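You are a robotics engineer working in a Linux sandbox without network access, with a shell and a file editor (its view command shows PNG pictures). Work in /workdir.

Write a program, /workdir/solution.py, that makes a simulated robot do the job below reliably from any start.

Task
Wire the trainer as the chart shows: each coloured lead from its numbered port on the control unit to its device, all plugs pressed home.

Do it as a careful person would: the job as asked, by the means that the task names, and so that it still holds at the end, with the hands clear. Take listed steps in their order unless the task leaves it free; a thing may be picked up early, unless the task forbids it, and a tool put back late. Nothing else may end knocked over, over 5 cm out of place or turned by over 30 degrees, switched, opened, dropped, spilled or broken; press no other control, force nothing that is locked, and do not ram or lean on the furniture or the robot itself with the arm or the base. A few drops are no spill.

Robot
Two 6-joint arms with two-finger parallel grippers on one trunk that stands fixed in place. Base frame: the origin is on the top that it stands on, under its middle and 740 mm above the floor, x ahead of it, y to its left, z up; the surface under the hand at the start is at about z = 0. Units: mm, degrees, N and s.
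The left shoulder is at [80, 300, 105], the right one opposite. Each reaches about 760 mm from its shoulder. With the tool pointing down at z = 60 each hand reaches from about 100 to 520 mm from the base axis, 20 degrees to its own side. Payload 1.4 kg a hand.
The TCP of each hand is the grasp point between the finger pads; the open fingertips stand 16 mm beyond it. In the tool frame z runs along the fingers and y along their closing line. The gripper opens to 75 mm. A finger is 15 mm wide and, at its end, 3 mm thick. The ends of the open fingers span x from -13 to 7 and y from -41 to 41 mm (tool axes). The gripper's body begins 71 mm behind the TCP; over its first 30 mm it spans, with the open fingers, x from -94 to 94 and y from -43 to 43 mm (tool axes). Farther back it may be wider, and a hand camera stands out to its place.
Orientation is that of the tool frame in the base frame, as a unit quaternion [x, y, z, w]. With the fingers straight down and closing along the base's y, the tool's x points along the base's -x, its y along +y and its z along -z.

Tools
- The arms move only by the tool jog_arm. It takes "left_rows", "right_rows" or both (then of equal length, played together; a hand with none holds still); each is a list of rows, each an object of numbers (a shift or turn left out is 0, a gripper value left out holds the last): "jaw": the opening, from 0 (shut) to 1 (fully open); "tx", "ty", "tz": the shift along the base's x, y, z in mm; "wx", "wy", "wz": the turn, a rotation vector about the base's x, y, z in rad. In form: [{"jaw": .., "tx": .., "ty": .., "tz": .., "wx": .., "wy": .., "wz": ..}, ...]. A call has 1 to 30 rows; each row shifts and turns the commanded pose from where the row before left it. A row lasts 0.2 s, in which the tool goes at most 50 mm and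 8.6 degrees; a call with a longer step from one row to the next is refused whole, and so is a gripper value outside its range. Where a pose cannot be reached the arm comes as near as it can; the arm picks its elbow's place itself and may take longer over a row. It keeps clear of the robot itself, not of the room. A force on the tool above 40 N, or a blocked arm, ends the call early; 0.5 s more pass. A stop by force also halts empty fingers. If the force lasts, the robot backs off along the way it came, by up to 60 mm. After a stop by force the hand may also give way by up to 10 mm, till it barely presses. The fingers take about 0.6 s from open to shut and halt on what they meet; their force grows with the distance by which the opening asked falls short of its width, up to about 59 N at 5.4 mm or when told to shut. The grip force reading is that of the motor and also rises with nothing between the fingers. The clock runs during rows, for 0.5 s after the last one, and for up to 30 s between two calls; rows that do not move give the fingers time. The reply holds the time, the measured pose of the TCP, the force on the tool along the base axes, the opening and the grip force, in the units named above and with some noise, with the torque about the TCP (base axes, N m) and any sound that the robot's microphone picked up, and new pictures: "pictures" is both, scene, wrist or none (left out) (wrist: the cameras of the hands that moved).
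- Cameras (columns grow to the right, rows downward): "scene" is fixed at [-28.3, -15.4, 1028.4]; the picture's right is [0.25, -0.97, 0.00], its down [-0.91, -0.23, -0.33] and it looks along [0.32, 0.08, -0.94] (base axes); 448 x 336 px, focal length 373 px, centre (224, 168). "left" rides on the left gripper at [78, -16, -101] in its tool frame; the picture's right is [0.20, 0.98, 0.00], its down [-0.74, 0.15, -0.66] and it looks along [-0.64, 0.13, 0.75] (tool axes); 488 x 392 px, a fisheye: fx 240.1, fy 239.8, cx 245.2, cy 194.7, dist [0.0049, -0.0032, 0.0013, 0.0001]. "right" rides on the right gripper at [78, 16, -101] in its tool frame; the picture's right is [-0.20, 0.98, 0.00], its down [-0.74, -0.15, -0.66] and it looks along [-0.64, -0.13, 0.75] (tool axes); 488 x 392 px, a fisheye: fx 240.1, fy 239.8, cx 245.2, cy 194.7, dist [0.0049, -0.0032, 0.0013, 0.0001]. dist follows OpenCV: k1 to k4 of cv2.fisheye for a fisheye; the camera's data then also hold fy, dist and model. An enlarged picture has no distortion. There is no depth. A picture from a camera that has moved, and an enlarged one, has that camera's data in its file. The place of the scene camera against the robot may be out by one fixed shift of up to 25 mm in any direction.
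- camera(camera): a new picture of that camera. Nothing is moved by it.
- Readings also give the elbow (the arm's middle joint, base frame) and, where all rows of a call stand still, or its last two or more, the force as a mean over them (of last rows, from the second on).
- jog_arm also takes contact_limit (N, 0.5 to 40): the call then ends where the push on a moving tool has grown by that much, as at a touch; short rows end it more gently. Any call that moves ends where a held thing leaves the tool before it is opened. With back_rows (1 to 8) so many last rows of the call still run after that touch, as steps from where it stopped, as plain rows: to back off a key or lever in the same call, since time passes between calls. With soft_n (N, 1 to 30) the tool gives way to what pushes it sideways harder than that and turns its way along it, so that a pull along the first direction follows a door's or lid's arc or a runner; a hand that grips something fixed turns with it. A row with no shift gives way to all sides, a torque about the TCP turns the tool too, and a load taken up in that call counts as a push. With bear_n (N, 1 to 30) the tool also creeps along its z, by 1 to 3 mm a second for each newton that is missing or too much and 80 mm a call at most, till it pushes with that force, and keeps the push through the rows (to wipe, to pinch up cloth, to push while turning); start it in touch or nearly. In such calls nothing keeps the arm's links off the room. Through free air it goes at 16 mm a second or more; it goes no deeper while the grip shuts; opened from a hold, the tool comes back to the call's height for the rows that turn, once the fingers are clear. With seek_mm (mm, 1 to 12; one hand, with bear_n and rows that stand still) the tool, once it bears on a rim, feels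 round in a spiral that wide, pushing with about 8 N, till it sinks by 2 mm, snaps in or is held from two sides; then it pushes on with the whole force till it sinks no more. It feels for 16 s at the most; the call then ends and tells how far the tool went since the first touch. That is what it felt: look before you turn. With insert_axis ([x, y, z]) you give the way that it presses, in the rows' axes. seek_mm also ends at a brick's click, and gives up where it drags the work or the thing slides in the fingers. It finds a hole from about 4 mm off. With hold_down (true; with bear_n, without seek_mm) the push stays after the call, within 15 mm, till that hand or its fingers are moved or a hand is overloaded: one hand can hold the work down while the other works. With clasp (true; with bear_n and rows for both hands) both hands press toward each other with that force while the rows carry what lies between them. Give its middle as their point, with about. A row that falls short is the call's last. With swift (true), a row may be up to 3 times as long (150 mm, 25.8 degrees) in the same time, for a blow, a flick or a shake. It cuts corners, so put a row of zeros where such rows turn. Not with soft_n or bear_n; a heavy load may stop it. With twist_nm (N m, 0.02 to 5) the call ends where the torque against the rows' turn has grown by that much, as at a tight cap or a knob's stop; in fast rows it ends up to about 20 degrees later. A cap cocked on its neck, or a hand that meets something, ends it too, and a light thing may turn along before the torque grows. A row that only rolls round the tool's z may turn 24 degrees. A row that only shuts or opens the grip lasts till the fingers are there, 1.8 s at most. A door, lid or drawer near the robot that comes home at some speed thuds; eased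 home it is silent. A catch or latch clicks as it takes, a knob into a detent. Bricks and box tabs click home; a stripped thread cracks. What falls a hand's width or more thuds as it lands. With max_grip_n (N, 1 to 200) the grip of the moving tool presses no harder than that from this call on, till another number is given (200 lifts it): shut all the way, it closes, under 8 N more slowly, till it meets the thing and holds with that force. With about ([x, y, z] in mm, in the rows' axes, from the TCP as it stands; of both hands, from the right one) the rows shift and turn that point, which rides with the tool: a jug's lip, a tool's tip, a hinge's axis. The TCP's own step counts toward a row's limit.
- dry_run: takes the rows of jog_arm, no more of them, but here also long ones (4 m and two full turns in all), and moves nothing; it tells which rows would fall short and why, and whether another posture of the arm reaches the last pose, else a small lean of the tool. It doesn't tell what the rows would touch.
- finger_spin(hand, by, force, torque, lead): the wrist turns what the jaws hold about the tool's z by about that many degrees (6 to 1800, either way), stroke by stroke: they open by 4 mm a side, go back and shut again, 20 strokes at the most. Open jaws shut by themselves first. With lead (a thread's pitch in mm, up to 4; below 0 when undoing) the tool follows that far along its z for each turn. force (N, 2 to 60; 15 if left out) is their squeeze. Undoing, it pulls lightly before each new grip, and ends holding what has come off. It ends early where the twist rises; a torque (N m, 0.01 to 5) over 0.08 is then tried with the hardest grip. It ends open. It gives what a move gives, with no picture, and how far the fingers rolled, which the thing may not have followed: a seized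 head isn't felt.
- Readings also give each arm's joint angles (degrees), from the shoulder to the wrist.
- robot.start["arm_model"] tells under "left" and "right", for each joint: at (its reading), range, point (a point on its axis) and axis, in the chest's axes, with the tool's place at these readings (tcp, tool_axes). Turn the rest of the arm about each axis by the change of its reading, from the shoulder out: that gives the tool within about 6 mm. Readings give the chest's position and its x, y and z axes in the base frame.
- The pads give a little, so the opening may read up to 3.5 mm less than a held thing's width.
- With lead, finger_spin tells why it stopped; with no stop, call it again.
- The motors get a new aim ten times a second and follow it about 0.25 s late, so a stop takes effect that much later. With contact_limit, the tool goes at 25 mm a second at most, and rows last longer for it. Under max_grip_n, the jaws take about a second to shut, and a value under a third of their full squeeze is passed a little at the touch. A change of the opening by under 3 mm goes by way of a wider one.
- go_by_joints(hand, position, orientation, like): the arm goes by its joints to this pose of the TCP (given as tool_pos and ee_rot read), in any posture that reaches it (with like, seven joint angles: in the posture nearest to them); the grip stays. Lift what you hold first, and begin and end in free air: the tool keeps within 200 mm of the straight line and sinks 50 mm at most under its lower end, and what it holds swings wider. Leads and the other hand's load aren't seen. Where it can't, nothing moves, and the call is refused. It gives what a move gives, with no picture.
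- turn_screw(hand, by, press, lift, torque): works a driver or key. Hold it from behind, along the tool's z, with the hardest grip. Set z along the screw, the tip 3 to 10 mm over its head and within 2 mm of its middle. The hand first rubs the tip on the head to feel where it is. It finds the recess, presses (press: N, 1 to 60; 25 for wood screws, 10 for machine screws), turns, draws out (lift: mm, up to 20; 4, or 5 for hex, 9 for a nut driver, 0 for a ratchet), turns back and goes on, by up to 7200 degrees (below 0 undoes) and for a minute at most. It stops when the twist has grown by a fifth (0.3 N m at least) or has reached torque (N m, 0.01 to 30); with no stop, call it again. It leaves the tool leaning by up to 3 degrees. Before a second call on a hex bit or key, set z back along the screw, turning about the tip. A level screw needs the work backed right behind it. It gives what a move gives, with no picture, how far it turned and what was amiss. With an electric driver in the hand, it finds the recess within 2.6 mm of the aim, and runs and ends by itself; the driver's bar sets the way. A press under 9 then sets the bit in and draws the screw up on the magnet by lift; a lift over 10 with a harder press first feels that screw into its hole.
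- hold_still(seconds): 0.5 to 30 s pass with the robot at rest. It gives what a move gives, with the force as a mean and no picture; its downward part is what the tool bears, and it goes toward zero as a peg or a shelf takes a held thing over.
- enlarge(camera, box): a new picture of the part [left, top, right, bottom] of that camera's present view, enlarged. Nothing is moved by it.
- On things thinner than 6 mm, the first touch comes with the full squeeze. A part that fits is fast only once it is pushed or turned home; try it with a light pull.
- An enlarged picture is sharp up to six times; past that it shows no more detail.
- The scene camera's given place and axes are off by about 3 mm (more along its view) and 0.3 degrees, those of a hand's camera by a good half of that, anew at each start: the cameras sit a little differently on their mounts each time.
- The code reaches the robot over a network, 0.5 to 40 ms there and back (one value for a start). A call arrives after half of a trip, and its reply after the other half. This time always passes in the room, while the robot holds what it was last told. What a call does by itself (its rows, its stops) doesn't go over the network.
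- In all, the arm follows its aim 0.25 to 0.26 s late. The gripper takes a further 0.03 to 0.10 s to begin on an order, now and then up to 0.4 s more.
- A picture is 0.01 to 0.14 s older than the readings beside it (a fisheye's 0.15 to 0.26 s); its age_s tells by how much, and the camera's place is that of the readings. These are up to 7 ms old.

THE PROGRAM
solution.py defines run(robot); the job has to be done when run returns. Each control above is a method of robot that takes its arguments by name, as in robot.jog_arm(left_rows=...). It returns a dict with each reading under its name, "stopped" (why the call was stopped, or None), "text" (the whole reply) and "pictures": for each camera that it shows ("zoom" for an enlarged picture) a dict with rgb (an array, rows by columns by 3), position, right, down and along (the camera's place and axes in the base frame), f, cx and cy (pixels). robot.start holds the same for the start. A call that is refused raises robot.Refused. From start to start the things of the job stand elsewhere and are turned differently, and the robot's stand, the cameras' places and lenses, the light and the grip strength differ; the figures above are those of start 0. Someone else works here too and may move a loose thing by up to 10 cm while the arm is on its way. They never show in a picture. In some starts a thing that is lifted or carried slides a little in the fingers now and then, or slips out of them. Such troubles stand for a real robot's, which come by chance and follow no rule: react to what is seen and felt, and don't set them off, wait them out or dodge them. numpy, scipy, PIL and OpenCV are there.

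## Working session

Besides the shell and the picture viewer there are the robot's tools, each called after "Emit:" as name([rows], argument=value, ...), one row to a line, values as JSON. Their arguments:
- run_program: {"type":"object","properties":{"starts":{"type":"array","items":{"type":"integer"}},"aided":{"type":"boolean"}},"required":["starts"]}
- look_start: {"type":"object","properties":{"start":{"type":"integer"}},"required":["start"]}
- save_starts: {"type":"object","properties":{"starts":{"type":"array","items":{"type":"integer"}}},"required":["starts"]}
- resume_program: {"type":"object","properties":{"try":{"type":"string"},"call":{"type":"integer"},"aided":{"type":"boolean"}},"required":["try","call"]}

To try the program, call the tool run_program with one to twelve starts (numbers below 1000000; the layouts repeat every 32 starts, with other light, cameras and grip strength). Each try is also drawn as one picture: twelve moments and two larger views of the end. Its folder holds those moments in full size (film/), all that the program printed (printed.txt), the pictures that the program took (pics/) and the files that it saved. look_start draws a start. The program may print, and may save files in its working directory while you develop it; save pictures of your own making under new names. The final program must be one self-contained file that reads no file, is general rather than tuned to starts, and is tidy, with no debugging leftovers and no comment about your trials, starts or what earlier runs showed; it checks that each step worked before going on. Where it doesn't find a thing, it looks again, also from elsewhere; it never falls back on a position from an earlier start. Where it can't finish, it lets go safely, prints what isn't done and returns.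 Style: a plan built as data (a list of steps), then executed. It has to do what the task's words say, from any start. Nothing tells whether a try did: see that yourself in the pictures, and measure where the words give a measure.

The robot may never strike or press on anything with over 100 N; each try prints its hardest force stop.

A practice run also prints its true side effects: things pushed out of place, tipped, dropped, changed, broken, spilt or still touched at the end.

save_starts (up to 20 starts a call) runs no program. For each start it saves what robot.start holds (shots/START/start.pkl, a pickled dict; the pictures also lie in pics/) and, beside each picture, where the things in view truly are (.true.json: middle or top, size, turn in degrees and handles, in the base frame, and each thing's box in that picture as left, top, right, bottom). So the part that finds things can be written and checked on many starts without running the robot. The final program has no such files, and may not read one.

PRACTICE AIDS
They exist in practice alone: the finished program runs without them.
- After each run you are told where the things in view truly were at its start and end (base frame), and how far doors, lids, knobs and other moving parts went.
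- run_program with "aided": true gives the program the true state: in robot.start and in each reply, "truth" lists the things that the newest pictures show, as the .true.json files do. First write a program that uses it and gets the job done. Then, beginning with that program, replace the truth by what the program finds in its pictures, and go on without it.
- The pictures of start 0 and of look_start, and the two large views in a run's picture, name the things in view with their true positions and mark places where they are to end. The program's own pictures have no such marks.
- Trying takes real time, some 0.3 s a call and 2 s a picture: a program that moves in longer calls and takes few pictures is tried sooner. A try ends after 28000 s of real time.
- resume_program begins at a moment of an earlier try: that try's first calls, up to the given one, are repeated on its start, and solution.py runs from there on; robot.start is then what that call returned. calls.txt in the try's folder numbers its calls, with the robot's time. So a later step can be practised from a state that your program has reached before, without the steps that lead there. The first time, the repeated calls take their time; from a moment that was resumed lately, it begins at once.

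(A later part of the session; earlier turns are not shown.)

View /workdir/view/b.png

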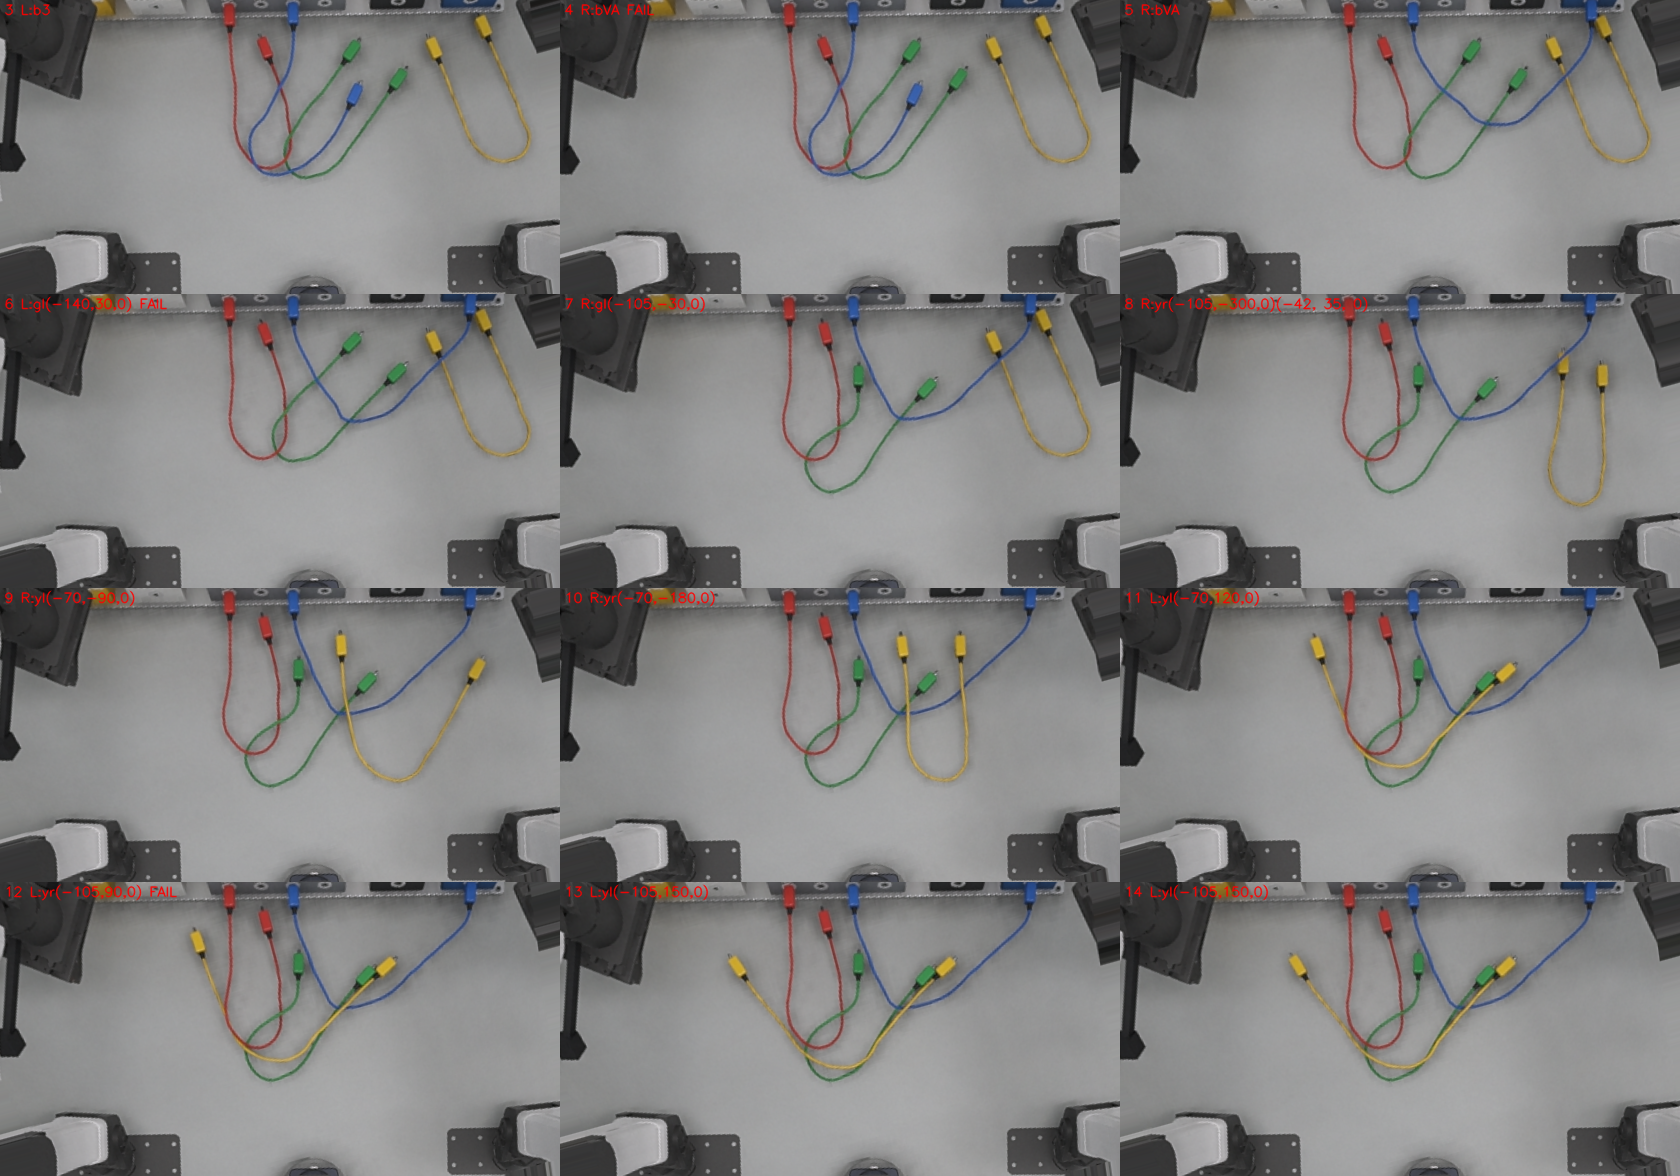

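View /workdir/view/a.png

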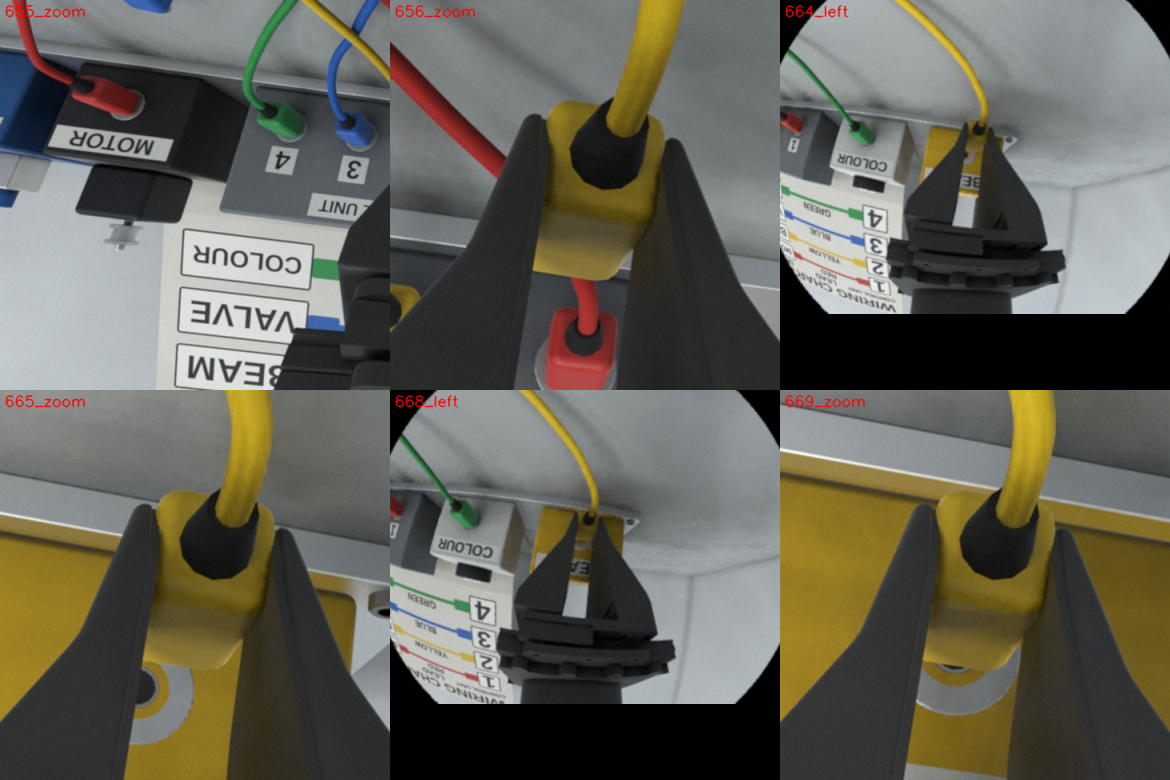

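```bash
cd /workdir && wc -l src/*.py && cat tools/build.py tools/dev.py tools/sl.sh
```

```text
  148 src/a_base.py
  119 src/b_face.py
  122 src/c_arm.py
  134 src/d_plug.py
  142 src/e_hand.py
  282 src/f_work.py
  189 src/g_plan.py
  225 src/h_run.py
 1361 total
import glob,sys
src=''.join(open(f).read() for f in sorted(glob.glob('/workdir/src/*.py')))
open('/workdir/tools/core.py','w').write(src)
if len(sys.argv)>1: open('/workdir/solution.py','w').write(src+(open(sys.argv[1]).read() if sys.argv[1]!='final' else ''))

# ---- development wrapper
import pickle, time, traceback
np.set_printoptions(precision=1,suppress=True,linewidth=200)
DEG=np.array([1,1,1,57.3,57.3,57.3])
LOG=open('log.txt','w'); T0=time.time(); NPIC=[0]
def log(*a): print(*a,file=LOG,flush=True)
def ypr(W): return Rotation.from_matrix(W[:3,:3]).as_euler('ZYX',degrees=True)
def ps(W): return None if W is None else f"({W[0,3]:.1f},{W[1,3]:.1f},{W[2,3]:.1f}|{yaw_of(W):.0f}"+(f" p{ypr(W)[1]:.0f} r{ypr(W)[2]:.0f})" if 5<abs(ypr(W)[1:]).max()<120 else ")")
class Rec:
    def __init__(s,r): s.r=r; s.start=r.start; s.Refused=r.Refused; s.n=0; s.t=0; s.last=r.start
    def __getattr__(s,n):
        def f(**kw):
            r=getattr(s.r,n)(**kw); s.n+=1; s.t=r.get('time_s',s.t); NPIC[0]+=len(r.get('pictures') or {}); s.last=r
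            if r.get('stopped'): log('   STOP',s.n,r['stopped'][:150])
            h=[l for l in r['text'].split('\n') if 'heard' in l]
            if h: log('   ',s.n,h)
            if 'out of reach' in r['text']: log('   SHORT',s.n,[l for l in r['text'].split('\n') if 'out of reach' in l][0][-110:],r['left_tool_pos'],r['right_tool_pos'])
            return r
        return f
def scene(robot,trainer):
    p=Picture(robot.start['pictures']['scene'])
    px=p.project(carry(inverse(p.reading)@trainer,[[x,y,0] for x in (-330,40) for y in (-380,380)]))
    lo,hi=np.maximum(px.min(0),0),np.minimum(px.max(0),p.size)
    z=Picture(robot.enlarge(camera='scene',box=[int(lo[0]),int(lo[1]),int(hi[0]),int(hi[1])])['pictures']['zoom'])
    y,x=np.meshgrid(np.arange(420,-420,-1.5),np.arange(60,-380,-1.5))
    return z.sample(z.rgb,z.project(carry(inverse(z.reading)@trainer,np.stack([x,y,0*x],-1)))).clip(0,255).astype(np.uint8)[...,::-1].copy()
SHOTS=[]
def snap(robot,trainer,label):
    im=scene(robot,trainer); cv2.putText(im,label,(4,14),0,0.45,(0,0,255),1,cv2.LINE_AA); SHOTS.append(im)
    rows=SHOTS+[0*im]*(-len(SHOTS)%3)
    cv2.imwrite('steps.png',np.vstack([np.hstack(rows[k:k+3]) for k in range(0,len(rows),3)]))
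_fp=fit_plug
def fit_plug(picture,expected,spread,held,*a,**k):
    r=_fp(picture,expected,spread,held,*a,**k); fit_plug.share=r[1]; return r
_ff=fit_face
def fit_face(*a,**k):
    r=_ff(*a,**k); fit_face.last=f'F{r[2]}/{r[3]:.2f}'; return r
def wrap(cls,name,after):
    f=getattr(cls,name)
    def g(self,*a,**k):
        r=f(self,*a,**k); after(self,r,*a,**k); return r
    setattr(cls,name,g)
wrap(Worker,'see_held',lambda s,W:log('    held',s.robot.n,'tip',carry(W,TIP),'ypr',ypr(W),'in hand',s.held[:3,3],f'{ypr(placed(0,0,0,0,145)@s.held)[1]:.1f} sh {fit_plug.share:.2f} w {s.opening}',fit_face.last))
wrap(Worker,'make_out',lambda s,W,p,c,g:log('    out',s.robot.n,s.side[0],c,ps(g),'->',ps(W[0]),f'{W[1]:.2f}'))
wrap(Worker,'set_jaws',lambda s,r,o:s.trainer is None or log('    jaws',s.robot.n,o,s.opening,ps(s.tool())))
wrap(Worker,'depth_in',lambda s,r,so,c:log('    depth',s.robot.n,s.side[0],so,c,f'{r:.1f}',fit_face.last))
wrap(Worker,'others_in_the_way',lambda s,r,*a:r and log('    IN THE WAY',s.robot.n))
wrap(Hand,'look',lambda s,r,*a,**k:r or log('    LOOK FAILED',s.robot.n,s.side,fit_face.last,ps(s.tool())))
wrap(Hand,'centre_camera',lambda s,r:log('  centre',s.robot.n,s.side,r,s.mount[:3,3]))
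wrap(Hand,'find_trainer',lambda s,r:log('  trainer',s.robot.n,s.side,r,ps(s.trainer),fit_face.last))
def show(p): return f"{p.hand.side[0].upper()}:{ENDS[p.end][0][0]}"+(ENDS[p.end][1][:2] if p.action!='lay down' else f"{'lr'[p.end%2]}({p.target[0]:.0f},{p.target[1]:.0f},{p.target[2]:.0f})")+('!' if p.action=='press home' else '')+('' if p.hold==WORK_HOLD else str(tuple(p.hold)))
LAST=['start']
def _surveyed(b,r):
    h=b.hands[0]
    log('  survey',h.robot.n,' '.join(f"{ENDS[e][0][0]}{'lr'[e%2]}{ps(p)}" for e,p in b.plugs.items()),'| in',' '.join(f'{e}:{d:.1f}' for e,d in b.depths.items()))
    snap(h.robot,shifted(h.trainer,h.errors[:6]),f'{len(SHOTS)} {LAST[0]}')
wrap(Bench,'survey',_surveyed)
wrap(Bench,'make_plan',lambda b,r:log('PLAN',' '.join(map(show,r))))
def _logged(name):
    f=getattr(Bench,name)
    def g(b,step):
        r=step.hand.robot; LAST[0]=show(step); log('STEP',len(SHOTS),show(step),'call',r.n,'pic',NPIC[0],f't {r.t:.0f} real {time.time()-T0:.0f}')
        try: f(b,step)
        except Trouble as t: log('  TROUBLE',r.n,t); LAST[0]+=' FAIL'; raise
    setattr(Bench,name,g)
_logged('move_plug'); _logged('press_again')
_gr=Worker.grasp
def _grasp(s,plug,hold): log('    grasp',s.robot.n,'pic',NPIC[0],ps(plug@grip(hold))); _gr(s,plug,hold)
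Worker.grasp=_grasp
_ex=Bench.execute
def _execute(b,plan):
    if len(SHOTS)>22: raise Trouble('dev limit')
    _ex(b,plan)
Bench.execute=_execute
_run=run
def run(robot):
    r=Rec(robot)
    try: _run(r)
    except Exception: log(traceback.format_exc()); print(traceback.format_exc()[-100:])
    log('END calls',r.n,'t',r.t,'pics',NPIC[0],f'real {time.time()-T0:.0f}'); print('steps',len(SHOTS)-1,'pics',NPIC[0])
#!/bin/bash
# short log: sl.sh RUNDIR
grep -v '^    out\|^    jaws\|^    held\|^    grasp\|^  survey\|centre\|snap\|^PLAN\|^    depth' /workdir/runs/$1/log.txt | sed 's/ call / c/; s/ t [0-9]* real.*//' | cut -c1-170 | awk '/^STEP/{printf "%s%s %s %s p%s",(NR>1?" | ":""),$2,$3,$4,$6;next}{printf "\n%s\n",$0}' | grep -v '^$'
grep '^    depth' /workdir/runs/$1/log.txt | awk '{printf "%s:%s ",$4,$6}' | cut -c1-300; echo
```

```bash
cd /workdir && cat src/a_base.py src/b_face.py
```

```text
"""Wires the trainer as its chart shows.

The hands' readings are degrees and millimetres off, so each hand measures its true pose with its own
camera against the trainer's front face. Unless said otherwise, poses are 4 x 4 matrices in the trainer
frame: origin on the table under the middle of the four ports, x into the face, y to the left, z up.
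"""
import collections
import functools
import itertools

import cv2
import numpy as np
from scipy.spatial.distance import cdist
from scipy.spatial.transform import Rotation
from scipy.special import expit

CHART = [("red", "1", "MOTOR"), ("yellow", "2", "BEAM"), ("blue", "3", "VALVE"), ("green", "4", "COLOUR")]
SOCKET_Y = {"BEAM": 280.0, "COLOUR": 175.0, "1": 69.0, "2": 23.0, "3": -23.0, "4": -69.0,
            "MOTOR": -175.0, "VALVE": -280.0}
SOCKET_Z = 34.0
HOLE_R, RING_INNER_R, RING_OUTER_R = 3.25, 5.9, 10.4


# ---------------------------------------------------------------- geometry

def frame(rotation=np.eye(3), origin=(0, 0, 0)):
    result = np.eye(4)
    result[:3, :3], result[:3, 3] = rotation, origin
    return result


def turn(vector):
    return cv2.Rodrigues(np.asarray(vector, float))[0]


def turn_vector(rotation):
    return Rotation.from_matrix(rotation).as_rotvec()


def placed(x=0.0, y=0.0, z=0.0, yaw=0.0, pitch=0.0, roll=0.0):
    return frame(Rotation.from_euler("ZYX", [yaw, pitch, roll], degrees=True).as_matrix(), (x, y, z))


def inverse(pose):
    return frame(pose[:3, :3].T, -pose[:3, :3].T @ pose[:3, 3])


def carry(pose, points):
    return np.asarray(points, float) @ pose[:3, :3].T + pose[:3, 3]


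def shifted(pose, step):
    """The pose moved by step[:3] and turned about its own origin by step[3:]."""
    step = np.r_[step, np.zeros(6 - len(step))]
    return frame(turn(step[3:]) @ pose[:3, :3], pose[:3, 3] + step[:3])


def step_between(a, b):
    return np.r_[b[:3, 3] - a[:3, 3], turn_vector(b[:3, :3] @ a[:3, :3].T)]


def yaw_of(pose):
    return np.degrees(np.arctan2(pose[1, 0], pose[0, 0]))


def unit(vectors):
    return vectors / (np.linalg.norm(vectors, axis=-1, keepdims=True) + 1e-12)


# ---------------------------------------------------------------- pictures

class Picture:
    """One picture with its lens. Points are given in the camera's frame."""

    def __init__(self, data, balance=None):
        rgb = np.asarray(data["rgb"], np.float32)
        if balance is None:
            lit = rgb[(rgb.min(2) > 50) & (rgb.max(2) < 245)]
            balance = 1 / np.median(lit / lit.mean(1, keepdims=True), axis=0) if len(lit) else np.ones(3, np.float32)
        self.balance, self.rgb = balance, rgb * balance
        self.grey = cv2.GaussianBlur(0.7 * self.rgb.mean(2) + 0.3 * self.rgb.min(2), (0, 0), 0.6)
        self.size = np.array(self.rgb.shape[1::-1])
        self.focal = np.array([data["f"], data.get("fy", data["f"])])
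        self.centre = np.array([data["cx"], data["cy"]])
        self.dist = data["dist"] if data.get("model") == "fisheye" else None
        axes = Rotation.from_matrix(np.array([data["right"], data["down"], data["along"]]).T)
        self.reading = frame(axes.as_matrix(), data["position"])

    def project(self, points):
        if self.dist is None:
            scale = 1 / np.maximum(points[..., 2], 1.0)
        else:
            radius = np.hypot(points[..., 0], points[..., 1]) + 1e-9
            angle = np.arctan2(radius, points[..., 2])
            scale = angle * np.polyval(np.r_[self.dist[::-1], 1.0], angle ** 2) / radius
        return points[..., :2] * scale[..., None] * self.focal + self.centre

    def shows(self, pixels, margin=2):
        inside = ((pixels > margin) & (pixels < self.size - margin)).all(-1)
        if self.dist is not None:
            inside &= np.linalg.norm((pixels - self.centre) / self.focal, axis=-1) < 1.03
        return inside

    @staticmethod
    def sample(image, pixels, interpolation=cv2.INTER_LINEAR):
        grid = np.clip(pixels - 0.5, -9, 4000).astype(np.float32)
        return cv2.remap(image, grid[..., 0], grid[..., 1], interpolation, borderMode=cv2.BORDER_REPLICATE)


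def find_edges(picture, image, points, normals, tangents, reach, least):
    """Looks up to `reach` mm across model edges for the steepest rise of a grey image along the normals,
    or for the steepest change of a coloured one.

    Returns the pixels found, the edges' normals in the picture, pixels per mm and which were found.
    """
    pixels = picture.project(points)
    along = picture.project(points + 0.05 * tangents) - pixels
    across = unit(np.c_[-along[:, 1], along[:, 0]])
    scale = ((picture.project(points + 0.05 * normals) - pixels) * across).sum(1) / 0.05
    across *= np.sign(scale)[:, None]
    scale = np.abs(scale) + 1e-6
    spacing = np.maximum(reach * scale, 1.5) / 10
    line = pixels[:, None] + across[:, None] * (spacing[:, None] * np.arange(-12, 13))[..., None]
    profile = picture.sample(image, line, cv2.INTER_CUBIC)
    if profile.ndim == 3:
        profile = (profile * unit(profile[:, -4:].mean(1) - profile[:, :4].mean(1))[:, None]).sum(2)
    rise = (profile[:, 2:] - profile[:, :-2]) / (2 * spacing[:, None])
    rows, peak = np.arange(len(points)), rise[:, 1:-1].argmax(1) + 1
    before, top, after = rise[rows, peak - 1], rise[rows, peak], rise[rows, peak + 1]
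    found = (top > least) & (top >= before) & (top >= after) & picture.shows(line).all(1)
    offset = peak - 11 + np.clip((before - after) / (2 * (before - 2 * top + after) - 1e-9), -1, 1)
    return pixels + across * (offset * spacing)[:, None], across, scale, found


def robust_fit(misfit, covariance, start=None, worth=1.0, rounds=4):
    """Gauss-Newton with a prior round zero. Misfits are in units of their noise, and outliers fade.

    Returns the best step, the misfits that are left, and the step's covariance.
    """
    root = np.linalg.cholesky(covariance)
    x = np.zeros(len(root)) if start is None else np.linalg.solve(root, start)
    for _ in range(rounds):
        now = misfit(root @ x)
        slope = np.stack([(misfit(root @ (x + d)) - now) / 1e-3 for d in np.eye(len(x)) * 1e-3], 1)
        weighted = worth * slope.T / (1 + (now / 2) ** 2) ** 2
        normal = weighted @ slope + np.eye(len(x))
        x = x - np.linalg.solve(normal, weighted @ now + x)
    return root @ x, misfit(root @ x), root @ np.linalg.inv(normal) @ root.T


# ---------------------------------------------------------------- the trainer's face

def face_labels():
    """Each label as middle y, middle z, half width and half height."""
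    labels = {"unit": (0.0, SOCKET_Z + 47.9, 45.0, 7.0)}
    for name, y in SOCKET_Y.items():
        labels[name] = (y, SOCKET_Z + 22.9, 8.5, 8.5) if name.isdigit() else (y, SOCKET_Z + 25.9, 36.0, 7.0)
    return labels


def face_edges():
    """Points on the outlines of holes, rings and labels, with normals that point to the brighter side."""
    points, normals, wide = [], [], []
    for name, y in SOCKET_Y.items():
        circles = [(HOLE_R, 1, 12)]
        if name != "COLOUR":
            circles += [(RING_INNER_R, 1, 14), (RING_OUTER_R, -1, 24)]
        for radius, side, count in circles:
            for angle in np.arange(count) * 2 * np.pi / count:
                way = np.array([0, np.cos(angle), np.sin(angle)])
                points.append((0, y, SOCKET_Z) + radius * way)
                normals.append(side * way)
                wide.append(radius != RING_INNER_R)
    for name, (y, z, width, height) in face_labels().items():
        if name == "COLOUR":
            continue
        for side in (-1, 1):
            across = np.linspace(-1, 1, 6 if name.isdigit() else 14) * (width - 1.5)
            upward = np.linspace(-1, 1, 6) * (height - 1.5)
            points += [(0, y + d, z + side * height) for d in across] + [(0, y + side * width, z + d) for d in upward]
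            normals += [(0, 0, -side)] * len(across) + [(0, -side, 0)] * len(upward)
            wide += [True] * (len(across) + len(upward))
    return np.array(points, float), np.array(normals, float), np.array(wide)


def face_contrast(rgb, valid):
    """Fine brightness contrast and coarse yellow-blue contrast of a flattened picture."""
    def blurred(image, width):
        return cv2.GaussianBlur(image * valid, (0, 0), width) / (cv2.GaussianBlur(valid, (0, 0), width) + 1e-3)
    level = np.log(rgb + 25)
    fine = blurred(level.mean(2), 0.7) - blurred(level.mean(2), 3)
    fine /= np.sqrt(blurred(fine ** 2, 5)) + 0.06
    tint = level[..., 0] - level[..., 2]
    return np.dstack([fine, np.clip(tint - np.median(tint), -0.8, 0.8) * 0.4]).astype(np.float32) * valid[..., None]


def face_grid(margin_y=0, margin_z=0):
    """Points 2 mm apart on the plane of the face."""
    y, z = np.meshgrid(np.arange(324 + margin_y, -325 - margin_y, -2.0), np.arange(94 + margin_z, 11 - margin_z, -2.0))
    return np.stack([0 * y, y, z], -1)


def face_pattern():
    """How the face looks from the front, and which points of face_grid belong to it."""
    _, y, z = np.moveaxis(face_grid(), -1, 0)
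    rgb, solid = np.full(y.shape + (3,), 130, np.float32), np.zeros(y.shape, np.float32)
    paints = {"BEAM": (170, 130, 15), "COLOUR": (165, 165, 165), "MOTOR": (35, 35, 35), "VALVE": (25, 65, 120)}
    for middle, width, top, paint in [(0, 99, 92, (85, 88, 92))] + [(SOCKET_Y[n], 39, 71, p) for n, p in paints.items()]:
        box = (abs(y - middle) < width) & (z < top)
        rgb[box], solid[box] = paint, 1
    for middle, level, width, height in face_labels().values():
        rgb[(abs(y - middle) < width) & (abs(z - level) < height)] = 170
        rgb[(abs(y - middle) < 0.65 * width - 2) & (abs(z - level) < 0.65 * height)] = 105
    for middle in SOCKET_Y.values():
        radius = np.hypot(y - middle, z - SOCKET_Z)
        rgb[(radius > RING_INNER_R) & (radius < RING_OUTER_R)] = 150
        rgb[radius < HOLE_R] = 40
    return face_contrast(rgb, solid), solid


FACE_POINTS, FACE_NORMALS, FACE_WIDE = face_edges()
FACE_PATTERN, FACE_SOLID = face_pattern()


def match_face(picture, hidden, guesses, margin_y, margin_z):
    """Slides the face's pattern over the picture from each guess; gives the camera poses, best first."""
    grid, rated = face_grid(margin_y, margin_z), []
    smooth = cv2.GaussianBlur(picture.rgb, (0, 0), 0.7)
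    for guess in guesses:
        pixels = picture.project(carry(inverse(guess), grid))
        valid = picture.shows(pixels) * (1 - picture.sample(hidden, pixels))
        seen = face_contrast(picture.sample(smooth, pixels), valid.astype(np.float32))
        score = cv2.matchTemplate(seen, FACE_PATTERN, cv2.TM_CCORR)
        energy = cv2.matchTemplate((seen ** 2).sum(2), FACE_SOLID, cv2.TM_CCORR)
        score /= np.sqrt(np.abs(energy) + 100)
        row, column = np.unravel_index(score.argmax(), score.shape)
        rated.append((score.max(), shifted(guess, [0, 2 * column - margin_y, 2 * row - margin_z])))
    return [camera for _, camera in sorted(rated, key=lambda entry: -entry[0])]


def fit_face(pictures, hidden, expected, covariance, camera, reaches):
    """Fits the camera's pose, from `camera` on, to the face's edges in pictures taken from one place.

    Returns the pose, its covariance, how many edge points agree with it, and their share of those in view.
    """
    for reach in reaches:
        chosen = FACE_WIDE | (reach < 1.6)
        points, normals = FACE_POINTS[chosen], FACE_NORMALS[chosen]
        local = carry(inverse(camera), points)
        ways = normals @ camera[:3, :3], np.cross(normals, [1, 0, 0]) @ camera[:3, :3]
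        unseen = pictures[0].sample(hidden, pictures[0].project(local)[None])[0] < 0.01
        matches, in_view = [], 0
        for picture in sorted(pictures, key=lambda p: -p.focal[0]):
            pixels, across, scale, found = find_edges(picture, picture.grey, local, *ways, reach, 1.5)
            shown = unseen & picture.shows(picture.project(local), 6) & (scale > 0.25)
            unseen, in_view, use = unseen & ~shown, in_view + shown.sum(), shown & found
            noise = np.hypot(0.3, 0.35 * max(reach - 0.6, 0) * scale)
            matches.append((picture, points[use], pixels[use], across[use] / noise[use, None]))

        def misfit(step):
            back = inverse(shifted(expected, step))
            return np.concatenate([((picture.project(carry(back, model)) - pixels) * across).sum(1)
                                   for picture, model, pixels, across in matches])
        step, rest, left = robust_fit(misfit, covariance, step_between(expected, camera), 0.3, 3)
        camera = shifted(expected, step)
    agreeing = int((abs(rest) < 2).sum())
    return camera, left, agreeing, agreeing / max(1, in_view)
```

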